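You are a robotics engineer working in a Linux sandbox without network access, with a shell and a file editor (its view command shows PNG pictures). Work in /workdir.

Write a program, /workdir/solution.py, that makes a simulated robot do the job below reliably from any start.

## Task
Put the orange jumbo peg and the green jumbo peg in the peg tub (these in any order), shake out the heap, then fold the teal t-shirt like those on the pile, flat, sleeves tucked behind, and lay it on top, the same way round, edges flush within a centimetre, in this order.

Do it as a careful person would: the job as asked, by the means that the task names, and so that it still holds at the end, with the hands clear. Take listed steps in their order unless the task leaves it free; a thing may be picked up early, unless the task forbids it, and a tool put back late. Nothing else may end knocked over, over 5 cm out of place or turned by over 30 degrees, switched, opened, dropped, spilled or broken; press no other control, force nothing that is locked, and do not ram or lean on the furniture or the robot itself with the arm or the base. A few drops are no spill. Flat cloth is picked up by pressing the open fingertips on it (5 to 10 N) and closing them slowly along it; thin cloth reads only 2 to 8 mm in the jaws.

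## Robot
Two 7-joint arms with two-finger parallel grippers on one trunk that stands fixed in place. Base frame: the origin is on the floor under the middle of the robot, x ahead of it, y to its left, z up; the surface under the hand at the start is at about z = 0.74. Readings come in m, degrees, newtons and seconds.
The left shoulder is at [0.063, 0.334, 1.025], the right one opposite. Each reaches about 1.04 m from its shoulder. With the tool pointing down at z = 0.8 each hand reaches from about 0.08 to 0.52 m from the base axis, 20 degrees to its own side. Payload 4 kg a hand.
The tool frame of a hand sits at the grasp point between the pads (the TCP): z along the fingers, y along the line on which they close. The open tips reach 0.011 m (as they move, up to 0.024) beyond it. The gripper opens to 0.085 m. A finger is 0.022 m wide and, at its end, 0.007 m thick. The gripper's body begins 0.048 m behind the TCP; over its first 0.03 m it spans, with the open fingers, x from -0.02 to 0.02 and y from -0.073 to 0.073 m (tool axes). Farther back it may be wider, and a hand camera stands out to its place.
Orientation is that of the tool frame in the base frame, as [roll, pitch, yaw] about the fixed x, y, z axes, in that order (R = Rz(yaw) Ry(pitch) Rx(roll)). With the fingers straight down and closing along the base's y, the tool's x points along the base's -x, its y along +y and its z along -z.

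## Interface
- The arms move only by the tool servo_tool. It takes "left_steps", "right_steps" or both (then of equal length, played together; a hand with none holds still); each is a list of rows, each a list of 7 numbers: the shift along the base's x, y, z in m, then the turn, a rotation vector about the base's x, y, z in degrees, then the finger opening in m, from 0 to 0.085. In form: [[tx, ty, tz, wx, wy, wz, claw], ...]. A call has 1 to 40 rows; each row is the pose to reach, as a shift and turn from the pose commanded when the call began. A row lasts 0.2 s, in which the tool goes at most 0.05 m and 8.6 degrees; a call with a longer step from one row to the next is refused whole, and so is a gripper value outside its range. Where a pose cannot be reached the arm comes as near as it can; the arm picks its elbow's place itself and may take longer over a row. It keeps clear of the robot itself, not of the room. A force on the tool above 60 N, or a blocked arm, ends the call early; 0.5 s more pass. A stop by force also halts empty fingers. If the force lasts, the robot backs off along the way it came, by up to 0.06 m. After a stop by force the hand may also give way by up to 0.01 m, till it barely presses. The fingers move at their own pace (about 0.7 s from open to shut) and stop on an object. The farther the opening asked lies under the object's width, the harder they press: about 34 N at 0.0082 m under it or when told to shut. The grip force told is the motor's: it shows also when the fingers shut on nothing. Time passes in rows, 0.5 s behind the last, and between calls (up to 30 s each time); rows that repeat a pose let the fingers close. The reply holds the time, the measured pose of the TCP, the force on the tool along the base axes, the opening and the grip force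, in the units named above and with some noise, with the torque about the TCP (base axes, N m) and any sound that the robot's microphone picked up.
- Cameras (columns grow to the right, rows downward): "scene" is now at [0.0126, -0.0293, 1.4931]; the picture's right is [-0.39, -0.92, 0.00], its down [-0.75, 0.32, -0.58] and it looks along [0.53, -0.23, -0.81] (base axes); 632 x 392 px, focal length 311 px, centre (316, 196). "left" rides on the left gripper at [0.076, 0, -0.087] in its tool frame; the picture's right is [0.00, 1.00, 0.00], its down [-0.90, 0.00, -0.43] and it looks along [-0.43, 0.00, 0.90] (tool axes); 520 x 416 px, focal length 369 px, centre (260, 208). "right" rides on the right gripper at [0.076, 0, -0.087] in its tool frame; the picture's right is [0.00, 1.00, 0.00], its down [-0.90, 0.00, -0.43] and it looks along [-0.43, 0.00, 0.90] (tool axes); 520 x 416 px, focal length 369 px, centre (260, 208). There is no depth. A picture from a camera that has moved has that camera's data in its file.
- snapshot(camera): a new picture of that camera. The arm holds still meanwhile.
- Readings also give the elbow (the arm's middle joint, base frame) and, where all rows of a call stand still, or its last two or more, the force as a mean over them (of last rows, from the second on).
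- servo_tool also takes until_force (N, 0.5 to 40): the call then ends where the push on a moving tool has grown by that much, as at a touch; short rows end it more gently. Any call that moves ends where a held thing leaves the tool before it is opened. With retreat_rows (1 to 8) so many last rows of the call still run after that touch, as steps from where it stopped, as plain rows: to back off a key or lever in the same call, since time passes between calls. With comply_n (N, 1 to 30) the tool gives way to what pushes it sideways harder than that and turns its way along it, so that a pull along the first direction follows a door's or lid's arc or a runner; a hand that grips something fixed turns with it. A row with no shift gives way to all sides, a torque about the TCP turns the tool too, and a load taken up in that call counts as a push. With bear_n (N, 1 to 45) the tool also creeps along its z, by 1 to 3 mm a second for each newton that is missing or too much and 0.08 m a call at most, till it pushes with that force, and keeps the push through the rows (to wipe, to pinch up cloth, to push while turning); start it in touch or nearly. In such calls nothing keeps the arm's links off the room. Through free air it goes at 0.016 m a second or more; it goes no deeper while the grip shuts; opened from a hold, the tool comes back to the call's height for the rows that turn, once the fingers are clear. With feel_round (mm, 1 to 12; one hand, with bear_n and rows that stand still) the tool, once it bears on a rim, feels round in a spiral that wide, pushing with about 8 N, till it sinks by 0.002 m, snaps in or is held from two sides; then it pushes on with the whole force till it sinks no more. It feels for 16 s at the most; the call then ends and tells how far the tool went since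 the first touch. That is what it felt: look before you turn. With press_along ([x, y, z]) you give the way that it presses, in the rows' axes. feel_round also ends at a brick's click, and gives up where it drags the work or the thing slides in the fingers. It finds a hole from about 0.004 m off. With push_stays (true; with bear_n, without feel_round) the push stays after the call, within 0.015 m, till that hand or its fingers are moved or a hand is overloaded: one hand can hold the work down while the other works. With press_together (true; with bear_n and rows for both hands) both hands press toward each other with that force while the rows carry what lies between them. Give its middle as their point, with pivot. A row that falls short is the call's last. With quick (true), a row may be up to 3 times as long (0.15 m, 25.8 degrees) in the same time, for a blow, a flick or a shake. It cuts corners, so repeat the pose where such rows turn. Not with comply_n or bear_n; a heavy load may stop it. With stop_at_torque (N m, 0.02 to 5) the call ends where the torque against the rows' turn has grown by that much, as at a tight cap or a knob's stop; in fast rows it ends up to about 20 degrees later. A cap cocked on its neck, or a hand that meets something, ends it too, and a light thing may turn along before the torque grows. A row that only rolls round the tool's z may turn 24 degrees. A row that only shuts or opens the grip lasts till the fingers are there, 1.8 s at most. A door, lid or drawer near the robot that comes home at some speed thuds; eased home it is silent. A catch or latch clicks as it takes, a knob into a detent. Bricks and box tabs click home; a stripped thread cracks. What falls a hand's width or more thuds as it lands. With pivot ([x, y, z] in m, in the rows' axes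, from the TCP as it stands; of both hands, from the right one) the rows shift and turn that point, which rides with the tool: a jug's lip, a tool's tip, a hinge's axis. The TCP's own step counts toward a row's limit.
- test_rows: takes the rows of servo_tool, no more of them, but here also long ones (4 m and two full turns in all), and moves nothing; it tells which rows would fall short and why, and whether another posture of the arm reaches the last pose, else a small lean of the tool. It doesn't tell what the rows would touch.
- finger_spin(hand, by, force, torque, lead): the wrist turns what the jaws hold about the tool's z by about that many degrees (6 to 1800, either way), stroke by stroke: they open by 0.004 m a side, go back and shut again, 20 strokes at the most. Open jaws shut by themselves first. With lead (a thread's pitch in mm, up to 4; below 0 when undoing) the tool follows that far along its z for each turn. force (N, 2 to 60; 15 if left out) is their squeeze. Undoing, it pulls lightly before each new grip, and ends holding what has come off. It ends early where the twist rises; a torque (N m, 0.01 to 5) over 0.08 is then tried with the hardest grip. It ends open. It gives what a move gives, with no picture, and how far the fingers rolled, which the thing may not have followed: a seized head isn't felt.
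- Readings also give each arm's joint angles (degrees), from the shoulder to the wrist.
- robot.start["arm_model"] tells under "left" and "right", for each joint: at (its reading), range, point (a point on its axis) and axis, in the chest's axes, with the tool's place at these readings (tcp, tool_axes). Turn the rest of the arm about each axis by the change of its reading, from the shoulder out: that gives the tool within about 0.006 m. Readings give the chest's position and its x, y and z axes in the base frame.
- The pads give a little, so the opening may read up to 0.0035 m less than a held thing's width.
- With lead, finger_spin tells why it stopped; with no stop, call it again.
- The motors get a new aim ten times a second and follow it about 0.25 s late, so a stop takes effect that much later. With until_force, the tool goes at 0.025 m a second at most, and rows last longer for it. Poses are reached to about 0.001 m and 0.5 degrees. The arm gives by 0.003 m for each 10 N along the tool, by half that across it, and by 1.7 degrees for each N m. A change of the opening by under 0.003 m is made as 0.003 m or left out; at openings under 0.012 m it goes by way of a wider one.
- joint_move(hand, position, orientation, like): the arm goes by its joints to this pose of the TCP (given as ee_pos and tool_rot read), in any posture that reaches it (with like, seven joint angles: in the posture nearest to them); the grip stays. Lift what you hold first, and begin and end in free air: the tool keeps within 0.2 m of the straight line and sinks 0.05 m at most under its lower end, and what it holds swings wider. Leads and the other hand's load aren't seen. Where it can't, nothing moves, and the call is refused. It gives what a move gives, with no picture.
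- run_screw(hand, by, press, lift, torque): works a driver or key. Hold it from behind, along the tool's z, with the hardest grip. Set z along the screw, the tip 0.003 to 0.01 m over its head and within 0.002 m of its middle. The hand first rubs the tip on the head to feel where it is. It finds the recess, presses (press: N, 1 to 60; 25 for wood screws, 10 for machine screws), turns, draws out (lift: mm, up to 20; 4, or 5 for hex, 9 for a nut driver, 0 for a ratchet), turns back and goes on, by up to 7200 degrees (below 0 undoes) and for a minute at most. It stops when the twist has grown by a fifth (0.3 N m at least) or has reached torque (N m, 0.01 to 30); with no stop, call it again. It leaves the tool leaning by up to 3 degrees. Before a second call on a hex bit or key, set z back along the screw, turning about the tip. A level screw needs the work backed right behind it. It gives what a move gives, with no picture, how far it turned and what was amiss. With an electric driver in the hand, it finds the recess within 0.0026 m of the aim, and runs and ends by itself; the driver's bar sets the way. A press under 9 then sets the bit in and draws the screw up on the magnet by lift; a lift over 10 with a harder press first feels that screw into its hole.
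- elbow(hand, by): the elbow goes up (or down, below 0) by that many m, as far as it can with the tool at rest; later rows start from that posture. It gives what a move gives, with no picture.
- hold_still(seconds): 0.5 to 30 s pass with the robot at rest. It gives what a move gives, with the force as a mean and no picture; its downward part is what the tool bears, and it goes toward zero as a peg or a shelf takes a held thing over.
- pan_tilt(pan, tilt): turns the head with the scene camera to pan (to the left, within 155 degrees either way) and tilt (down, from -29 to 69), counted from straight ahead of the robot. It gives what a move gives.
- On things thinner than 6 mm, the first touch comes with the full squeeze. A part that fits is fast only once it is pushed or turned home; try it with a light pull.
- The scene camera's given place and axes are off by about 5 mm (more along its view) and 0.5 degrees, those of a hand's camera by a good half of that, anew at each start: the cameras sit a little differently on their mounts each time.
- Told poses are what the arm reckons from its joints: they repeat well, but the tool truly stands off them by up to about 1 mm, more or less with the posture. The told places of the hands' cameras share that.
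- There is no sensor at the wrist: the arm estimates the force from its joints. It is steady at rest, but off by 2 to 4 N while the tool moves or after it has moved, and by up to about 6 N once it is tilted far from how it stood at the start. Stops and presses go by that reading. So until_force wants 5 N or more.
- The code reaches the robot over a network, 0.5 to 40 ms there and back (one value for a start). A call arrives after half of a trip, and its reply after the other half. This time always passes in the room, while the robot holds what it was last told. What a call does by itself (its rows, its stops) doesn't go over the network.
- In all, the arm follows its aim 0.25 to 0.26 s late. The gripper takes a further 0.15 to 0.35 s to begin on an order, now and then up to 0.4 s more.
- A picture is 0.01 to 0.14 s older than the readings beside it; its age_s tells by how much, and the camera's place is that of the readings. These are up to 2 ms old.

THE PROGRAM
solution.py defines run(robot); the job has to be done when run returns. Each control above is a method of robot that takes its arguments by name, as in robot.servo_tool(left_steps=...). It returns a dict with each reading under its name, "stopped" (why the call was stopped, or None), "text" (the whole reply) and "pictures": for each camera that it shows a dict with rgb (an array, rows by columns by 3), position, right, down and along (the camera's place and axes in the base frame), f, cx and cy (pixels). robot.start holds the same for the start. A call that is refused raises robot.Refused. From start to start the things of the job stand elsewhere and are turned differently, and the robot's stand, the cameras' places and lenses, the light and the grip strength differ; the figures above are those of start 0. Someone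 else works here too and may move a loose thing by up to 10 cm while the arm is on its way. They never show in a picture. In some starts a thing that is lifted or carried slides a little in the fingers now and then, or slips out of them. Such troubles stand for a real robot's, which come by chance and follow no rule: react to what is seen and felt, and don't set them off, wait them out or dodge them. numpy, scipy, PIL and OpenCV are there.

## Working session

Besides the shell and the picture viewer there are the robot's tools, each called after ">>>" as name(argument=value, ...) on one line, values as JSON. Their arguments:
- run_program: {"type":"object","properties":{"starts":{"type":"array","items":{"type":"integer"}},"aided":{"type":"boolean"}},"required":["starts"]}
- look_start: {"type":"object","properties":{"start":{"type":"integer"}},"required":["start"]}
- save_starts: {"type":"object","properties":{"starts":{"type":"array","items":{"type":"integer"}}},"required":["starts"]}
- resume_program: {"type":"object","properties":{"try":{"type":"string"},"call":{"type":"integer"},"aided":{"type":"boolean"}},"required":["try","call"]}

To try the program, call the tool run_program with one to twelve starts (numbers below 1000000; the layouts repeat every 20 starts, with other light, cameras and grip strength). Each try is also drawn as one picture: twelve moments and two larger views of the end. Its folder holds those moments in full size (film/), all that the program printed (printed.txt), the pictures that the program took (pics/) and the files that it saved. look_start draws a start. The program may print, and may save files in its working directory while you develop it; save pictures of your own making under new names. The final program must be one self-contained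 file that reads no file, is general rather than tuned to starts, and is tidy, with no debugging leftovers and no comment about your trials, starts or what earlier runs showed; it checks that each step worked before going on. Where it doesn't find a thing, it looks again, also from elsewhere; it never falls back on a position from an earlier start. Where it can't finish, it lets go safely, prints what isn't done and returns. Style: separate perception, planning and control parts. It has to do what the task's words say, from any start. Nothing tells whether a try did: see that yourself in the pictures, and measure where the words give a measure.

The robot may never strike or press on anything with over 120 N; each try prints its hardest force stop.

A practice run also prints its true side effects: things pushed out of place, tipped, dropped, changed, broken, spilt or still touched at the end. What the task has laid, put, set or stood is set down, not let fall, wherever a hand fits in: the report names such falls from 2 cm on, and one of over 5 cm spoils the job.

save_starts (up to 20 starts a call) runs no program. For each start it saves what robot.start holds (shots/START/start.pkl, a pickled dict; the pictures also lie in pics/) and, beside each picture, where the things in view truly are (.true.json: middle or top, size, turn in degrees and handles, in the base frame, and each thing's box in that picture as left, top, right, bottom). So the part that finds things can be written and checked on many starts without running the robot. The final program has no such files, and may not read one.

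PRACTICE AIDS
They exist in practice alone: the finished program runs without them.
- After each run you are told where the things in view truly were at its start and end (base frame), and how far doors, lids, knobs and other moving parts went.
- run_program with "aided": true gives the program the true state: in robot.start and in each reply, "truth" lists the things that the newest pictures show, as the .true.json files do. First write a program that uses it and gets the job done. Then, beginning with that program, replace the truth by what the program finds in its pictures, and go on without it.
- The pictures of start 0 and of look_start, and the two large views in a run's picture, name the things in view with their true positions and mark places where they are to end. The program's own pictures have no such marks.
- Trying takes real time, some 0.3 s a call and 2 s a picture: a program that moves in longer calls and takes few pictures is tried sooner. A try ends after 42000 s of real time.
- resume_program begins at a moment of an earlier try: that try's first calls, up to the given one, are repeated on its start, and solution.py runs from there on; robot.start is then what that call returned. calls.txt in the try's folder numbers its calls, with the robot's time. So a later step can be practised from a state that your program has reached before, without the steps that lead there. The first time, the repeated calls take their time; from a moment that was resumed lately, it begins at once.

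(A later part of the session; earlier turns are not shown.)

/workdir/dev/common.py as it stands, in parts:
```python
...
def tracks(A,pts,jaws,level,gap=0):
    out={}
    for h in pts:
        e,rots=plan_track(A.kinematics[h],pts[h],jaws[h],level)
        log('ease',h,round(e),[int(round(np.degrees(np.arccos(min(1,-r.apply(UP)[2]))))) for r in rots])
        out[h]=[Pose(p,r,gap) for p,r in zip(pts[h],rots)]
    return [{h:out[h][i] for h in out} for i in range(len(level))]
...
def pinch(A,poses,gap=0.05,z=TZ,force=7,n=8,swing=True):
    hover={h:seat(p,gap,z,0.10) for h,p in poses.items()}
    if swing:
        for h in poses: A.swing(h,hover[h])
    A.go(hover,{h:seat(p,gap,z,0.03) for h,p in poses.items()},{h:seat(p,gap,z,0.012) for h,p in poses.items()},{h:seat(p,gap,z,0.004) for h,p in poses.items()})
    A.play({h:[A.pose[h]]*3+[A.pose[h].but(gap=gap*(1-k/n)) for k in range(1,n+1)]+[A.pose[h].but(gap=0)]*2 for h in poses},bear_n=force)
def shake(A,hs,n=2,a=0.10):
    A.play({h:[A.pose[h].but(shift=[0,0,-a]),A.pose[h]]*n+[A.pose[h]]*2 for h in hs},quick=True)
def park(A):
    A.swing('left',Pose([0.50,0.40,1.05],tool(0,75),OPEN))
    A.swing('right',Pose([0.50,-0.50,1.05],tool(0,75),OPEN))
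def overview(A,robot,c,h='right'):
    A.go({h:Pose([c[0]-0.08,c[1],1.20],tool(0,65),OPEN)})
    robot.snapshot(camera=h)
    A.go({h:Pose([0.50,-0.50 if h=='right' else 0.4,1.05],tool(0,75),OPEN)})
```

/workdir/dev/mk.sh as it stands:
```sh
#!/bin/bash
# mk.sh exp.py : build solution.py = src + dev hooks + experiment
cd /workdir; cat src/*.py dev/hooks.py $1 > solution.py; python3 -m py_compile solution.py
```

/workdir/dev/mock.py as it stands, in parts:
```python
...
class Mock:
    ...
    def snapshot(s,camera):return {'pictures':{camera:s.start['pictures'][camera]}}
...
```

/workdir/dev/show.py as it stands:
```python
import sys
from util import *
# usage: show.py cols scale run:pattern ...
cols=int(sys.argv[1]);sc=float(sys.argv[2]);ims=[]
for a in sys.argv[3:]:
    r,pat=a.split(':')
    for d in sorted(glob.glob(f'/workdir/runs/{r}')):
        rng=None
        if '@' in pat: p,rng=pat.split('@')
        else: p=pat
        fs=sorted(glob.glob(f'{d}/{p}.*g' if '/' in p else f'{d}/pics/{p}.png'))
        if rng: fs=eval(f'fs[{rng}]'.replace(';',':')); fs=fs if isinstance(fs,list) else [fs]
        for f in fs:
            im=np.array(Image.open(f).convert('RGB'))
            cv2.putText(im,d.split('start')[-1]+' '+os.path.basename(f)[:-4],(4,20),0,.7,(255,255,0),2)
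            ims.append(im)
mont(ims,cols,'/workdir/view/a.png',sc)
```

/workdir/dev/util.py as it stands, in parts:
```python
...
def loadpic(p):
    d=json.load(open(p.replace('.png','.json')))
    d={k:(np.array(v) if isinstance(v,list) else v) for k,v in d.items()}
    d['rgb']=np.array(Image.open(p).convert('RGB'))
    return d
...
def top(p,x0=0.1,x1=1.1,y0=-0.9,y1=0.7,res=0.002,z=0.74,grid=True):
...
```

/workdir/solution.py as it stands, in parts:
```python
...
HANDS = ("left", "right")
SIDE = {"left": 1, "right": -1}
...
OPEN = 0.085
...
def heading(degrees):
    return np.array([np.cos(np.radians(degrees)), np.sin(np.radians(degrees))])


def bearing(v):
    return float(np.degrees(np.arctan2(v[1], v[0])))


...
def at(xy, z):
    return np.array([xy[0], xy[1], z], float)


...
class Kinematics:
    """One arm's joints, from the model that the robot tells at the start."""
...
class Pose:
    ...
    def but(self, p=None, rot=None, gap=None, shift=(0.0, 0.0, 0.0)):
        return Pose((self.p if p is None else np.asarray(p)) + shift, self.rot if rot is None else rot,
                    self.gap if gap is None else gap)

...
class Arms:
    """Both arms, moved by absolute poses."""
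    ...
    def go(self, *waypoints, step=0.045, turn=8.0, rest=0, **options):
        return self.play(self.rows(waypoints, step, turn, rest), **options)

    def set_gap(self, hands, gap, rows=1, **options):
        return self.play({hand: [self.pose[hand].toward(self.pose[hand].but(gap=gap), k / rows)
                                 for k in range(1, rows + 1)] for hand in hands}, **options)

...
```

```bash
cd /workdir; cat runs/008_start19/log.txt | cut -c1-200; cd dev; python3 show.py 4 0.65 '008*:*@-10;'
```

```text
ease left 16 [0, 0, 15, 55, 55, 45, 15, 0]
ease right 16 [0, 0, 30, 20, 25, 25, 0, 0]
#1 joint 0  t=125.5 real=3 
      l [0.56  0.038 0.86 ] F [0.8, -0.5, 0.4] gap 0.0851 0.1 q [ 30  46   0  72   0  62 -45]
#2 joint 0  t=129.3 real=5 
      r [ 0.403 -0.15   0.861] F [0.5, 1.1, -0.6] gap 0.0851 0.1 q [ 26  25  -2 113   1  42  61]
#3 servo 5  t=130.8 real=9 
      l [0.559 0.038 0.764] F [0.8, 0.2, -0.6] gap 0.0503 0.0 q [ 30  53   0  77   0  50 -45]
      r [ 0.403 -0.15   0.764] F [0.6, 0.7, -1.2] gap 0.05 0.2 q [ 26  38  -2 118   2  25  60]
#4 servo 13 {'bear_n': 7} t=139.4 real=110 
      l [0.561 0.035 0.766] F [-0.1, -3.3, 6.9] gap 0.0047 3.5 q [ 30  53   0  77   0  50 -45]
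      r [ 0.405 -0.149  0.766] F [1.9, 1.6, 8.7] gap 0.0047 5.5 q [ 27  37  -1 118   3  24  60]
#5 snap left own [ 0.61  -0.403  0.744  0.492 -0.199  0.742  0.638  0.082  0.743  0.433 -0.249  0.741] neck [0.443, -0.017, 0.743] open 0.59 top 0.77
#6 snap right own [ 0.61  -0.403  0.744  0.492 -0.199  0.742  0.638  0.082  0.743  0.433 -0.249  0.741] neck [0.443, -0.017, 0.743] open 0.59 top 0.77
#7 servo 3  t=141.1 real=138 
      l [0.559 0.041 0.855] F [-2.3, -1.6, -0.8] gap 0.0029 31.0 q [ 30  46   0  73   0  61 -45]
      r [ 0.401 -0.151  0.855] F [-0.7, 2.1, -0.8] gap 0.0047 5.4 q [ 24  26  -4 113   2  41  61]
#8 snap left own [ 0.59  -0.396  0.743  0.488 -0.196  0.742  0.609  0.106  0.766  0.392 -0.184  0.761] neck [0.442, -0.017, 0.836] open 0.54 top 0.854
#9 snap right own [ 0.59  -0.396  0.743  0.488 -0.196  0.742  0.611  0.106  0.766  0.392 -0.183  0.761] neck [0.442, -0.017, 0.836] open 0.54 top 0.854
#10 snap scene own [ 0.59  -0.396  0.743  0.488 -0.196  0.742  0.612  0.105  0.766  0.393 -0.182  0.761] neck [0.442, -0.017, 0.836] open 0.54 top 0.854
#11 servo 15  t=144.8 real=197 
      l [ 0.63  -0.322  1.172] F [-7.0, -1.2, -2.1] gap 0.0029 30.6 q [ 48  46  -1  38   1  42 -49]
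      r [ 0.366 -0.321  1.171] F [5.9, 1.2, -1.4] gap 0.0047 5.1 q [  4 -16   2 100   1  76  -2]
#12 snap scene own [ 0.376 -0.375  0.803  0.626 -0.382  0.807  0.727 -0.309  1.106  0.363 -0.293  1.059] neck [0.519, -0.295, 1.159] open 0.19 top 1.187
#13 servo 6 {'quick': True} t=146.6 real=224 
      l [ 0.631 -0.321  1.174] F [-4.0, -2.2, -2.4] gap 0.0029 31.3 q [ 48  46  -1  38   1  42 -49]
      r [ 0.365 -0.322  1.171] F [3.9, -0.2, -2.3] gap 0.0044 5.0 q [  4 -16   2 100   1  76  -2]
#14 snap scene own [ 0.367 -0.307  0.796  0.653 -0.355  0.804  0.713 -0.304  1.096  0.346 -0.285  1.064] neck [0.521, -0.294, 1.153] open 0.16 top 1.181
#15 servo 22  t=151.6 real=293 
      l [0.639 0.021 0.778] F [-3.0, -1.7, -0.3] gap 0.0029 31.3 q [ 27  62  -1  54   1  64 -28]
      r [0.368 0.018 0.781] F [3.7, 0.6, -0.9] gap 0.0044 4.7 q [ 40  42 -13 102  14  38 -61]
#16 snap scene own [ 0.333 -0.325  0.752  0.632 -0.325  0.742  0.694 -0.044  0.741  0.329 -0.045  0.741] neck [0.514, 0.057, 0.766] open 0.84 top 0.788
#17 servo 1  t=153.0 real=308 
      l [0.64  0.022 0.778] F [1.0, -0.6, 0.0] gap 0.0401 0.1 q [ 27  62  -1  54   1  64 -28]
      r [0.364 0.019 0.78 ] F [-0.2, 0.2, -0.7] gap 0.0405 0.2 q [ 40  42 -13 102  14  37 -61]
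#18 servo 5  t=155.3 real=311 
      l [0.64  0.042 0.928] F [-0.3, -0.1, -2.1] gap 0.0401 0.1 q [ 26  53  -1  45   1  82 -27]
      r [0.364 0.04  0.928] F [0.1, 1.3, 0.4] gap 0.0405 0.1 q [ 40  30 -16  90   9  61 -58]
#19 joint 0  t=158.4 real=313 
      l [0.5   0.401 1.05 ] F [0.7, 0.0, 0.6] gap 0.0401 0.0 q [-11   9   0  98  -4  58  13]
#20 joint 0  t=164.2 real=317 
      r [ 0.5   -0.499  1.05 ] F [-0.8, 0.3, -0.8] gap 0.0405 0.0 q [-26  13   0  92  -7  61  28]
#21 snap scene own [ 0.334 -0.329  0.752  0.632 -0.322  0.742  0.698 -0.037  0.741  0.326 -0.046  0.742] neck [0.5, 0.082, 0.742] open 0.88 top 0.767
#22 servo 9  t=167.4 real=319 
      r [ 0.42  -0.171  1.199] F [-0.3, 0.1, -0.7] gap 0.0851 0.0 q [  1  -5 -29  88  10  75 -31]
#23 snap right own [ 0.334 -0.329  0.752  0.632 -0.322  0.742  0.698 -0.037  0.741  0.326 -0.046  0.742] neck [0.5, 0.082, 0.742] open 0.88 top 0.767
#24 servo 9  t=170.5 real=322 
      r [ 0.501 -0.499  1.05 ] F [-0.4, 0.5, -0.5] gap 0.0851 0.1 q [-23  13   3  93  -9  60  30]
```

View /workdir/view/a.png

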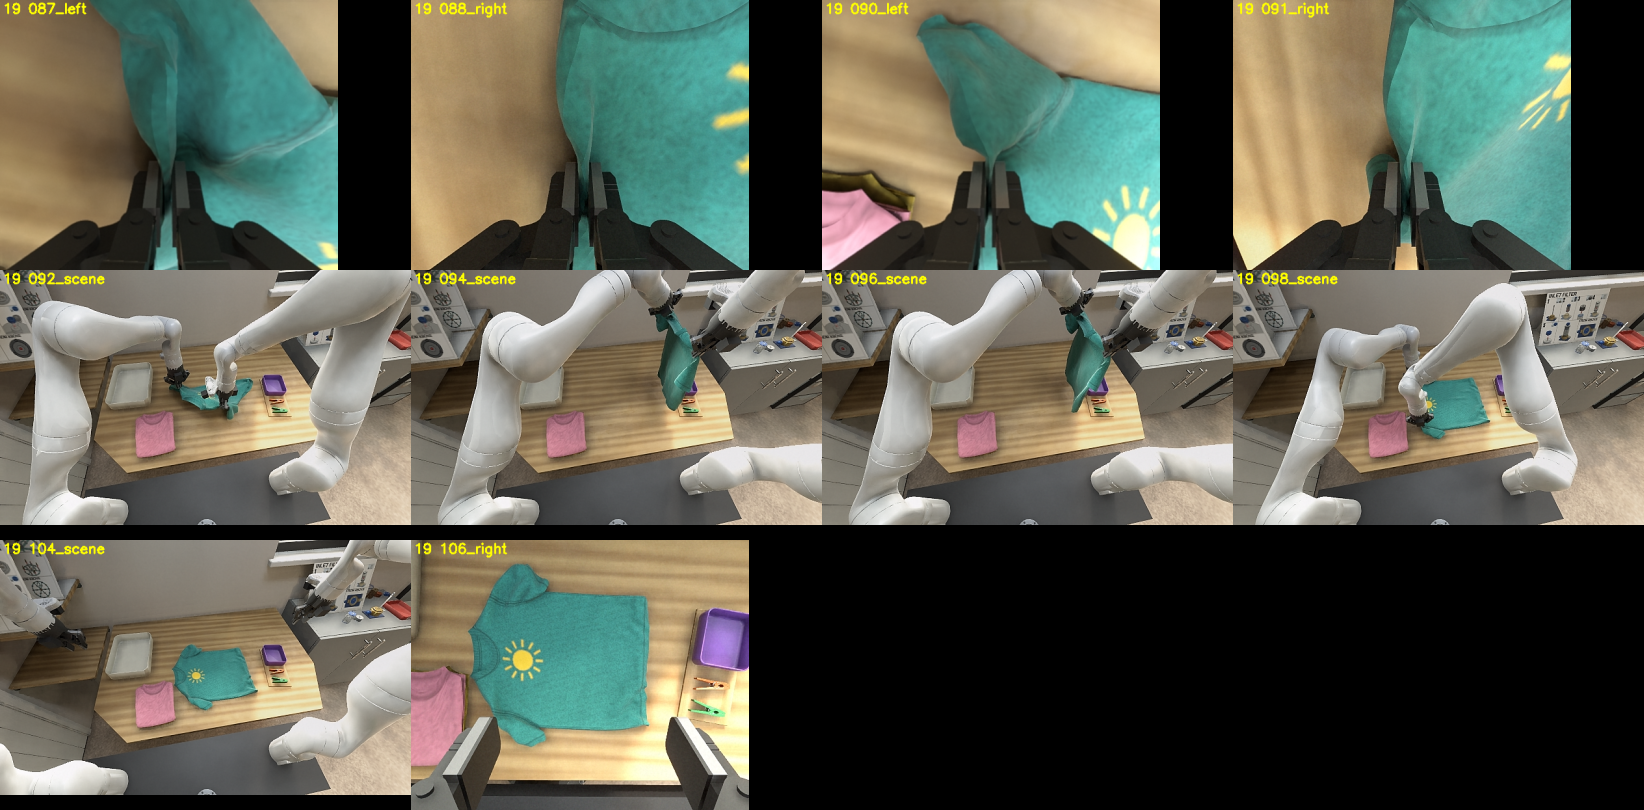

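```bash
cd /workdir/dev; python3 - <<'E'
from util import *
a=top(loadpic('../runs/008_start19/pics/106_right.png'),0.25,0.78,-0.40,0.15,0.0007,0.744)
Image.fromarray(a).save('../view/a.png')
E
tail -2 ../runs/008_start19/calls.txt
```

```text
83 167.4 s snapshot
84 170.5 s servo_tool
```

View /workdir/view/a.png

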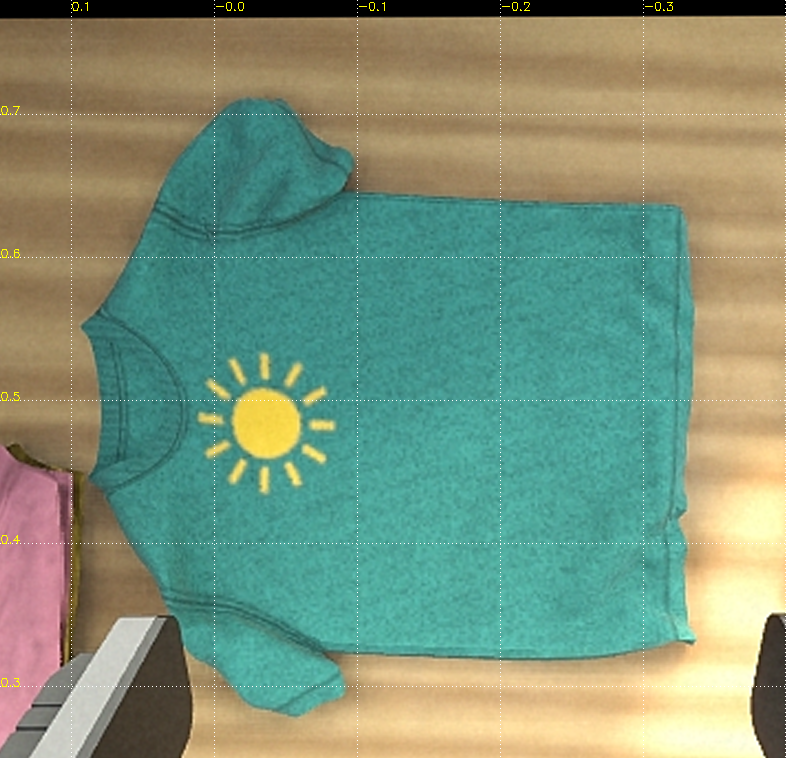

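```bash
cd /workdir
cat dev/common.py > dev/e.py; cat >> dev/e.py <<'E'
@dev
def run(robot):
    K={h:Kinematics(robot.start,h) for h in HANDS};A=Arms(robot,K)
    S={'right':np.array([0.622,0.036]),'left':np.array([0.372,0.026])}
    J={'right':180+28+90,'left':180-28+90}
    phi0=bearing(S['left']-S['right']);d=0.127
    def pair(c,phi,z,d=d): return {h:at(np.array(c)+SIDE[h]*d*heading(phi),z) for h in HANDS}
    W=[{h:at(S[h],0.765) for h in HANDS},pair((0.5,0.02),175,0.86),pair((0.52,-0.08),140,1.08),pair((0.62,-0.16),90,1.20),pair((0.76,-0.16),90,1.18),pair((0.76,-0.16),90,1.125),pair((0.70,-0.16),90,1.10),pair((0.52,-0.16),90,0.93),pair((0.36,-0.16),90,0.78),pair((0.34,-0.16),90,0.775)]
    phis=[None,175,140,90,90,90,90,90,90,90]
    T=tracks(A,{h:[w[h] for w in W] for h in HANDS},{h:[J[h] if p is None else J[h]+p-180 for p in phis] for h in HANDS},[1]+[0]*9)
    pinch(A,T[0],gap=0.04,n=5)
    A.go(T[1],T[2],T[3]);robot.snapshot(camera='scene')
    shake(A,HANDS,a=0.08);robot.snapshot(camera='scene')
    A.go(*T[4:7],step=0.035);robot.snapshot(camera='scene')
    A.go(*T[7:],step=0.035);robot.snapshot(camera='scene')
    A.set_gap(HANDS,0.04)
    A.go({h:A.pose[h].but(shift=[-0.02,0.0,0.05]) for h in HANDS},{h:A.pose[h].but(shift=[0,0.0,0.15],gap=OPEN) for h in HANDS})
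    park(A);robot.snapshot(camera='scene');overview(A,robot,(0.53,-0.16))
E
dev/mk.sh dev/e.py; python3 dev/mock.py; grep ease /tmp/log.txt
```

```text
jm right [0.622, 0.036, 0.8617037572229609] ease 21 clear 0.139
t 1.5 rows 5 ease 21 clear 0.139 {'left': array([0.372, 0.026, 0.766]), 'right': array([0.622, 0.036, 0.766])}
t 4.0 rows 10 ease 24 clear 0.157 {'left': array([0.372, 0.026, 0.766]), 'right': array([0.622, 0.036, 0.766])}
t 7.9 rows 17 ease 17 clear 0.157 {'left': array([ 0.62 , -0.033,  1.2  ]), 'right': array([ 0.62 , -0.287,  1.2  ])}
t 20.1 rows 9 ease 0 clear 0.537 {'right': array([ 0.45, -0.16,  1.2 ])}
t 22.4 rows 9 ease 0 clear 0.575 {'right': array([ 0.5 , -0.5 ,  1.05])}
mock done 22.4
ease left 16 [0, 0, 0, 25, 40, 35, 25, 0, 0, 0]
ease right 8 [0, 0, 0, 15, 30, 25, 10, 0, 0, 0]
```

>>> resume_program(try="008_start19", call=84, aided=true)

```text
start 19: the program ran to its end; ended at 220 s after 20 calls; force stops 0; side effects: none; picture: runs/009_start19/film.png
truly, at the start (base frame, m): jumbo peg middle [0.431, -0.474, 0.756], turned -95.0 degrees; peg tub top [0.531, -0.491, 0.752], turned -100.0 degrees; jumbo peg middle [0.373, -0.464, 0.756], turned -106.0 degrees; teal t-shirt middle [0.451, -0.097, 0.772], its own corners (two of the hem, then the upper outer ends) [[0.455, -0.176, 0.741], [0.446, -0.104, 0.741], [0.549, -0.048, 0.741], [0.374, -0.152, 0.741]], the middle of its top edge [0.473, -0.013, 0.745], 20% lying open; folded pink t-shirt middle [0.357, 0.179, 0.771], turned -88.0 degrees; peg tub middle [0.531, -0.491, 0.77], turned -100.0 degrees; folded yellow t-shirt middle [0.367, 0.182, 0.75], turned -89.0 degrees; small wooden board middle [0.472, -0.481, 0.744], turned -100.0 degrees
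truly, at the end (base frame, m): jumbo peg middle [0.431, -0.474, 0.756], turned -95.0 degrees; peg tub top [0.531, -0.491, 0.752], turned -100.0 degrees; jumbo peg middle [0.373, -0.464, 0.756], turned -106.0 degrees; teal t-shirt middle [0.465, -0.148, 0.747], its own corners (two of the hem, then the upper outer ends) [[0.67, -0.008, 0.742], [0.678, -0.291, 0.744], [0.432, -0.331, 0.741], [0.422, 0.036, 0.762]], the middle of its top edge [0.375, -0.163, 0.746], 76% lying open; peg tub middle [0.531, -0.491, 0.77], turned -100.0 degrees; small wooden board middle [0.472, -0.481, 0.744], turned -100.0 degrees; washing tray middle [0.675, 0.316, 0.77], turned -92.0 degrees; folded pink t-shirt middle [0.357, 0.179, 0.771], turned -88.0 degrees; leaflet middle [0.694, 0.732, 1.193], turned -90.0 degrees; folded yellow t-shirt middle [0.367, 0.182, 0.75], turned -89.0 degrees
```

```bash
cd /workdir; cat runs/009_start19/log.txt | cut -c1-150 | head -30; cd dev; python3 show.py 3 0.8 '009*:*@-6;'
```

```text
ease left 16 [0, 0, 0, 25, 40, 35, 25, 0, 0, 0]
ease right 8 [0, 0, 0, 15, 30, 25, 10, 0, 0, 0]
#1 joint 0  t=174.6 real=2 
      l [0.372 0.026 0.862] F [0.4, 0.0, 0.2] gap 0.0401 0.1 q [ 44  30  -1 104   1  46 -17]
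#2 joint 0  t=178.7 real=5 
      r [0.622 0.036 0.862] F [-0.6, 0.5, 0.3] gap 0.0851 0.1 q [33 60 -1 42  1 78 -5]
#3 servo 5  t=180.2 real=10 
      l [0.372 0.027 0.766] F [-0.9, -1.2, 1.6] gap 0.0401 0.0 q [ 43  41  -1 108   1  31 -17]
      r [0.623 0.036 0.765] F [-0.1, 0.1, 0.2] gap 0.0401 0.1 q [33 65 -1 48  1 67 -5]
#4 servo 10 {'bear_n': 7} t=189.1 real=90 
      l [0.373 0.025 0.767] F [0.6, -0.8, 6.6] gap 0.0072 5.8 q [ 43  40  -1 108   1  31 -17]
      r [0.624 0.036 0.766] F [0.8, -0.1, 6.6] gap 0.0065 3.1 q [33 66 -1 48  1 67 -5]
#5 servo 17  t=193.2 real=132 
      l [ 0.619 -0.032  1.196] F [1.6, -1.0, -1.3] gap 0.0032 30.5 q [ 26  36 -20  36  15  85  80]
      r [ 0.618 -0.287  1.194] F [-1.0, 1.8, -0.2] gap 0.0036 30.5 q [ 13  25  18  49  -9  92 -61]
#6 snap scene own [ 0.61  -0.022  0.828  0.577 -0.277  0.808  0.63  -0.345  1.084  0.645  0.019  1.088] neck [0.646, -0.168, 1.149] open 0.15 top 1.19
#7 servo 6 {'quick': True} t=195.8 real=157 
      l [ 0.619 -0.032  1.197] F [-1.2, -0.8, -1.2] gap 0.0032 30.6 q [ 26  36 -20  36  15  85  80]
      r [ 0.618 -0.287  1.194] F [-0.8, 1.4, -1.0] gap 0.0036 30.9 q [ 12  25  17  49  -9  92 -61]
#8 snap scene own [ 0.591 -0.026  0.829  0.586 -0.278  0.808  0.63  -0.346  1.084  0.647  0.018  1.088] neck [0.646, -0.167, 1.15] open 0.15 top 1.191
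#9 servo 9  t=198.3 real=182 
      l [ 0.699 -0.032  1.097] F [1.1, 0.1, -0.8] gap 0.0032 31.0 q [ 24  45 -18  37  16  74  83]
      r [ 0.7   -0.287  1.099] F [-0.6, 0.7, -0.7] gap 0.0036 30.9 q [  9  41  16  38 -11  92 -61]
#10 snap scene own [ 0.742 -0.03   0.742  0.728 -0.293  0.743  0.719 -0.344  0.987  0.723  0.029  0.991] neck [0.727, -0.167, 1.052] open 0.2 top 1.09
#11 servo 16  t=202.1 real=220 
      l [ 0.34  -0.032  0.773] F [1.3, -1.5, 4.5] gap 0.0032 30.7 q [ 42  42 -15 104  19  36  49]
      r [ 0.339 -0.287  0.775] F [-0.8, 1.8, 0.0] gap 0.0036 31.1 q [ 14  30   7 137 -16  13 -54]
#12 snap scene own [ 0.67  -0.008  0.742  0.678 -0.291  0.744  0.43  -0.33   0.741  0.421  0.035  0.762] neck [0.367, -0.167, 0.746] open 0.76 top 0.7
#13 servo 1  t=203.4 real=234 
      l [ 0.339 -0.031  0.772] F [0.5, 0.9, 0.0] gap 0.0405 0.0 q [ 42  43 -16 104  18  36  50]
```

View /workdir/view/a.png

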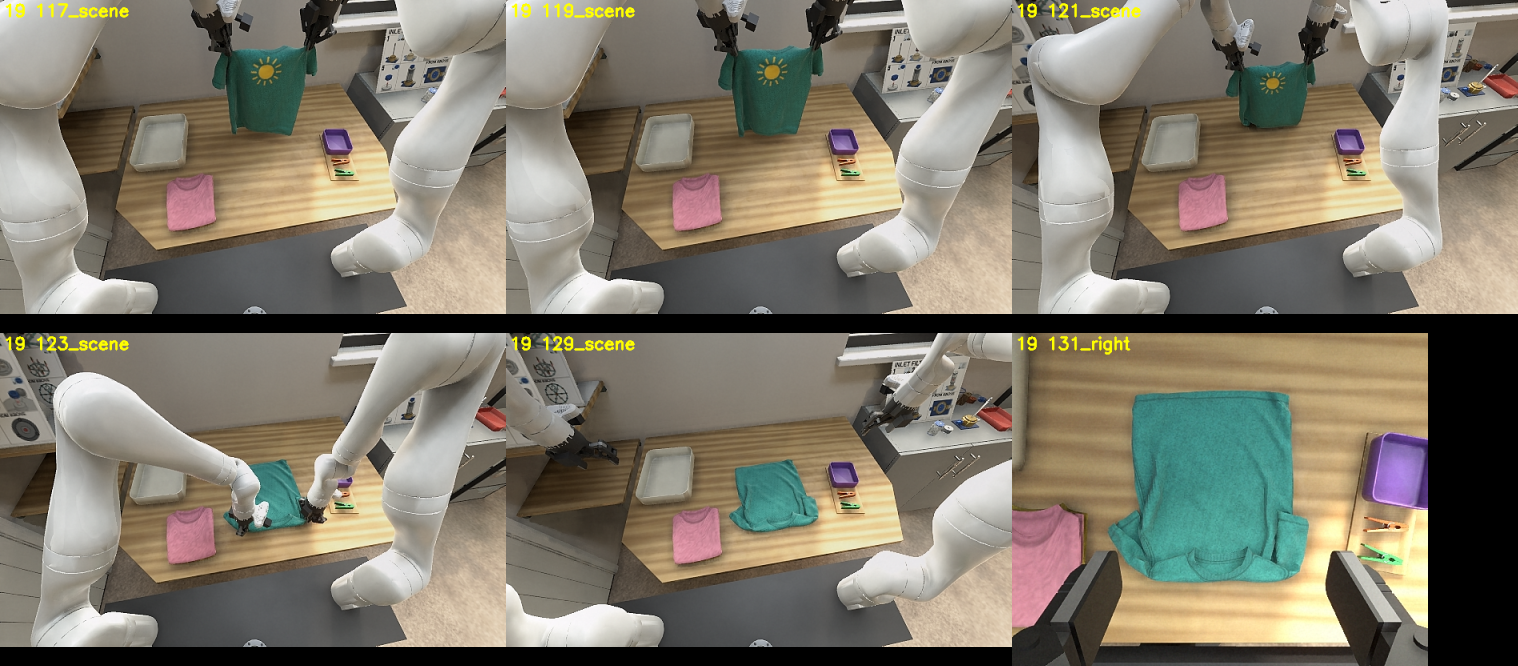

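```bash
cd /workdir; ls; ls src dev; cat src/10_geometry.py src/30_planning.py
```

```text
__pycache__
dev
pics
runs
shots
solution.py
src
start0
view
dev:
base0.py
common.py
e.py
e1.py
hooks.py
kin0.py
mk.sh
mock.py
show.py
t.py
util.py

src:
10_geometry.py
30_planning.py
40_control.py
import cv2
import numpy as np
from scipy import ndimage, optimize
from scipy.spatial.transform import Rotation

HANDS = ("left", "right")
SIDE = {"left": 1, "right": -1}
OTHER = {"left": "right", "right": "left"}
UP = np.array([0.0, 0.0, 1.0])
OPEN = 0.085


class Trouble(Exception):
    """A step did not work out."""


# ---------------------------------------------------------------- geometry

def unit(v):
    v = np.asarray(v, float)
    return v / max(np.linalg.norm(v), 1e-12)


def heading(degrees):
    return np.array([np.cos(np.radians(degrees)), np.sin(np.radians(degrees))])


def bearing(v):
    return float(np.degrees(np.arctan2(v[1], v[0])))


def wrap(degrees, period=360.0):
    return (degrees + period / 2) % period - period / 2


def left_of(v):
    return np.array([-v[1], v[0]])


def at(xy, z):
    return np.array([xy[0], xy[1], z], float)


def turn2(degrees):
    c, s = heading(degrees)
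    return np.array([[c, -s], [s, c]])


def tool(azimuth, pitch=90.0, roll=0.0):
    """Fingers pointing toward an azimuth and pitched down; at roll 0 the camera is on top and the jaws are level."""
    level = Rotation.from_matrix([[0, 0, 1], [0, -1, 0], [1, 0, 0]])
    return (Rotation.from_euler("ZY", [azimuth, pitch], degrees=True) * level
            * Rotation.from_euler("z", roll, degrees=True))


class Kinematics:
    """One arm's joints, from the model that the robot tells at the start."""

    def __init__(self, start, hand):
        model = start["arm_model"][hand]
        axes, chest = np.array(start["chest axes"]).T, np.array(start["chest position"])
        self.side = SIDE[hand]
        self.zero = np.radians(model["at"])
        self.limits = np.radians(model["range"])
        self.points = np.array(model["point"]) @ axes.T + chest
        self.axes = np.array([unit(axes @ a) for a in model["axis"]])
        self.cross = [np.cross(np.eye(3), a) for a in self.axes]
        self.tcp = axes @ model["tcp"] + chest
        self.tool_axes = axes @ np.array(model["tool_axes"]).T
        self.shoulder = self.points[0, :2]

    def forward(self, q):
        """Tool place, tool axes, and each joint's point and axis."""
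        turn, shift, points, axes = np.eye(3), np.zeros(3), [], []
        for point, axis, k, angle in zip(self.points, self.axes, self.cross, q - self.zero):
            points.append(turn @ point + shift)
            axes.append(turn @ axis)
            step = np.eye(3) + np.sin(angle) * k + (1 - np.cos(angle)) * k @ k
            shift = shift + turn @ (point - step @ point)
            turn = turn @ step
        return turn @ self.tcp + shift, turn @ self.tool_axes, np.array(points), np.array(axes)

    def azimuth(self, p):
        return bearing(np.asarray(p)[:2] - self.shoulder)

    def posture(self, p, rot):
        """Elbow-up joint angles for a tool pose, or None where there are none."""
        axes = rot.as_matrix()
        shoulder = at(self.shoulder, self.points[1, 2])
        wrist = np.asarray(p) - axes[:, 2] * np.linalg.norm(self.tcp - self.points[5])
        upper = np.linalg.norm(self.points[3] - self.points[1])
        fore = np.linalg.norm(self.points[5] - self.points[3])
        span = np.linalg.norm(wrist - shoulder)
        if not upper - fore < span < upper + fore:
            return None
        q = np.zeros(7)
        q[0] = -self.side * np.radians(self.azimuth(wrist))
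        q[1] = (np.arccos((wrist - shoulder)[2] / span)
                - np.arccos((upper ** 2 + span ** 2 - fore ** 2) / (2 * upper * span)))
        q[3] = np.pi - np.arccos((upper ** 2 + fore ** 2 - span ** 2) / (2 * upper * fore))
        _, straight, _, joint_axes = self.forward(q)
        rest = Rotation.from_matrix(axes @ straight.T)
        basis = np.stack([np.cross(joint_axes[5], straight[:, 2]), joint_axes[5], straight[:, 2]], 1)
        local = basis.T @ rest.as_matrix() @ basis
        q[4] = self.side * np.arctan2(local[1, 2], local[0, 2])
        q[5] = np.arccos(np.clip(local[2, 2], -1, 1))
        q[6] = self.side * np.arctan2(local[2, 1], -local[2, 0])
        return q if np.all((q > self.limits[:, 0]) & (q < self.limits[:, 1])) else None

    def ease(self, p, rot):
        """Degrees that the posture for a pose keeps from joint ends and from singular postures (below 0: none)."""
        q = self.posture(p, rot)
        if q is None:
            return -1.0
        ends = np.minimum(q - self.limits[:, 0], self.limits[:, 1] - q)
        return float(np.degrees(min(ends.min(), abs(q[1]), abs(q[5]), q[3] / 2)))


# ---------------------------------------------------------------- planning

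def tip_reach(gap):
    """How far the fingertips stand out beyond the tool point."""
    return 0.024 - 0.013 * (gap / OPEN) ** 2.3


def leaning(azimuth, lean, toward):
    """Fingers down with the camera toward an azimuth, then leant so that the tips point toward another."""
    axis = at(-left_of(heading(toward)), 0.0)
    return Rotation.from_rotvec(np.radians(lean) * axis) * tool(azimuth)


def easiest_lean(kinematics, p, azimuth, level_jaws, least=0):
    """The least lean that reaches a place with ease. With level_jaws both fingertips stay equally high."""
    outward = kinematics.azimuth(p)
    if level_jaws:
        outward = azimuth if abs(wrap(azimuth - outward)) < 90 else azimuth + 180
    best = None
    for lean in range(least, 46 if level_jaws else 81, 5):
        rot = leaning(azimuth, lean, outward)
        ease = kinematics.ease(p, rot)
        score = min(ease, 16.0) - 0.1 * lean
        if best is None or score > best[0]:
            best = (score, ease, rot)
    return best[1], best[2]


def plan_track(kinematics, places, jaws, level):
    """Tool turns for one hand that goes through places with its jaws closing along the given bearings.

    The first bearing may be taken either way round; the others keep their difference from it.
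    Returns the ease of the hardest pose and the turns.
    """
    best = None
    for flip in (90, -90):
        plans = [easiest_lean(kinematics, p, jaw + flip, flat) for p, jaw, flat in zip(places, jaws, level)]
        postures = [kinematics.posture(p, rot) for p, (_, rot) in zip(places, plans)]
        ease = min(e for e, _ in plans)
        score = min(ease, 12.0)
        if ease >= 0:
            wrist = np.degrees([q[6] for q in postures])
            score -= 0.02 * np.abs(wrist).max() + 50 * (np.abs(np.diff(wrist, prepend=wrist[0])).max() > 200)
        if best is None or score > best[0]:
            best = (score, ease, [rot for _, rot in plans])
    return best[1], best[2]
```

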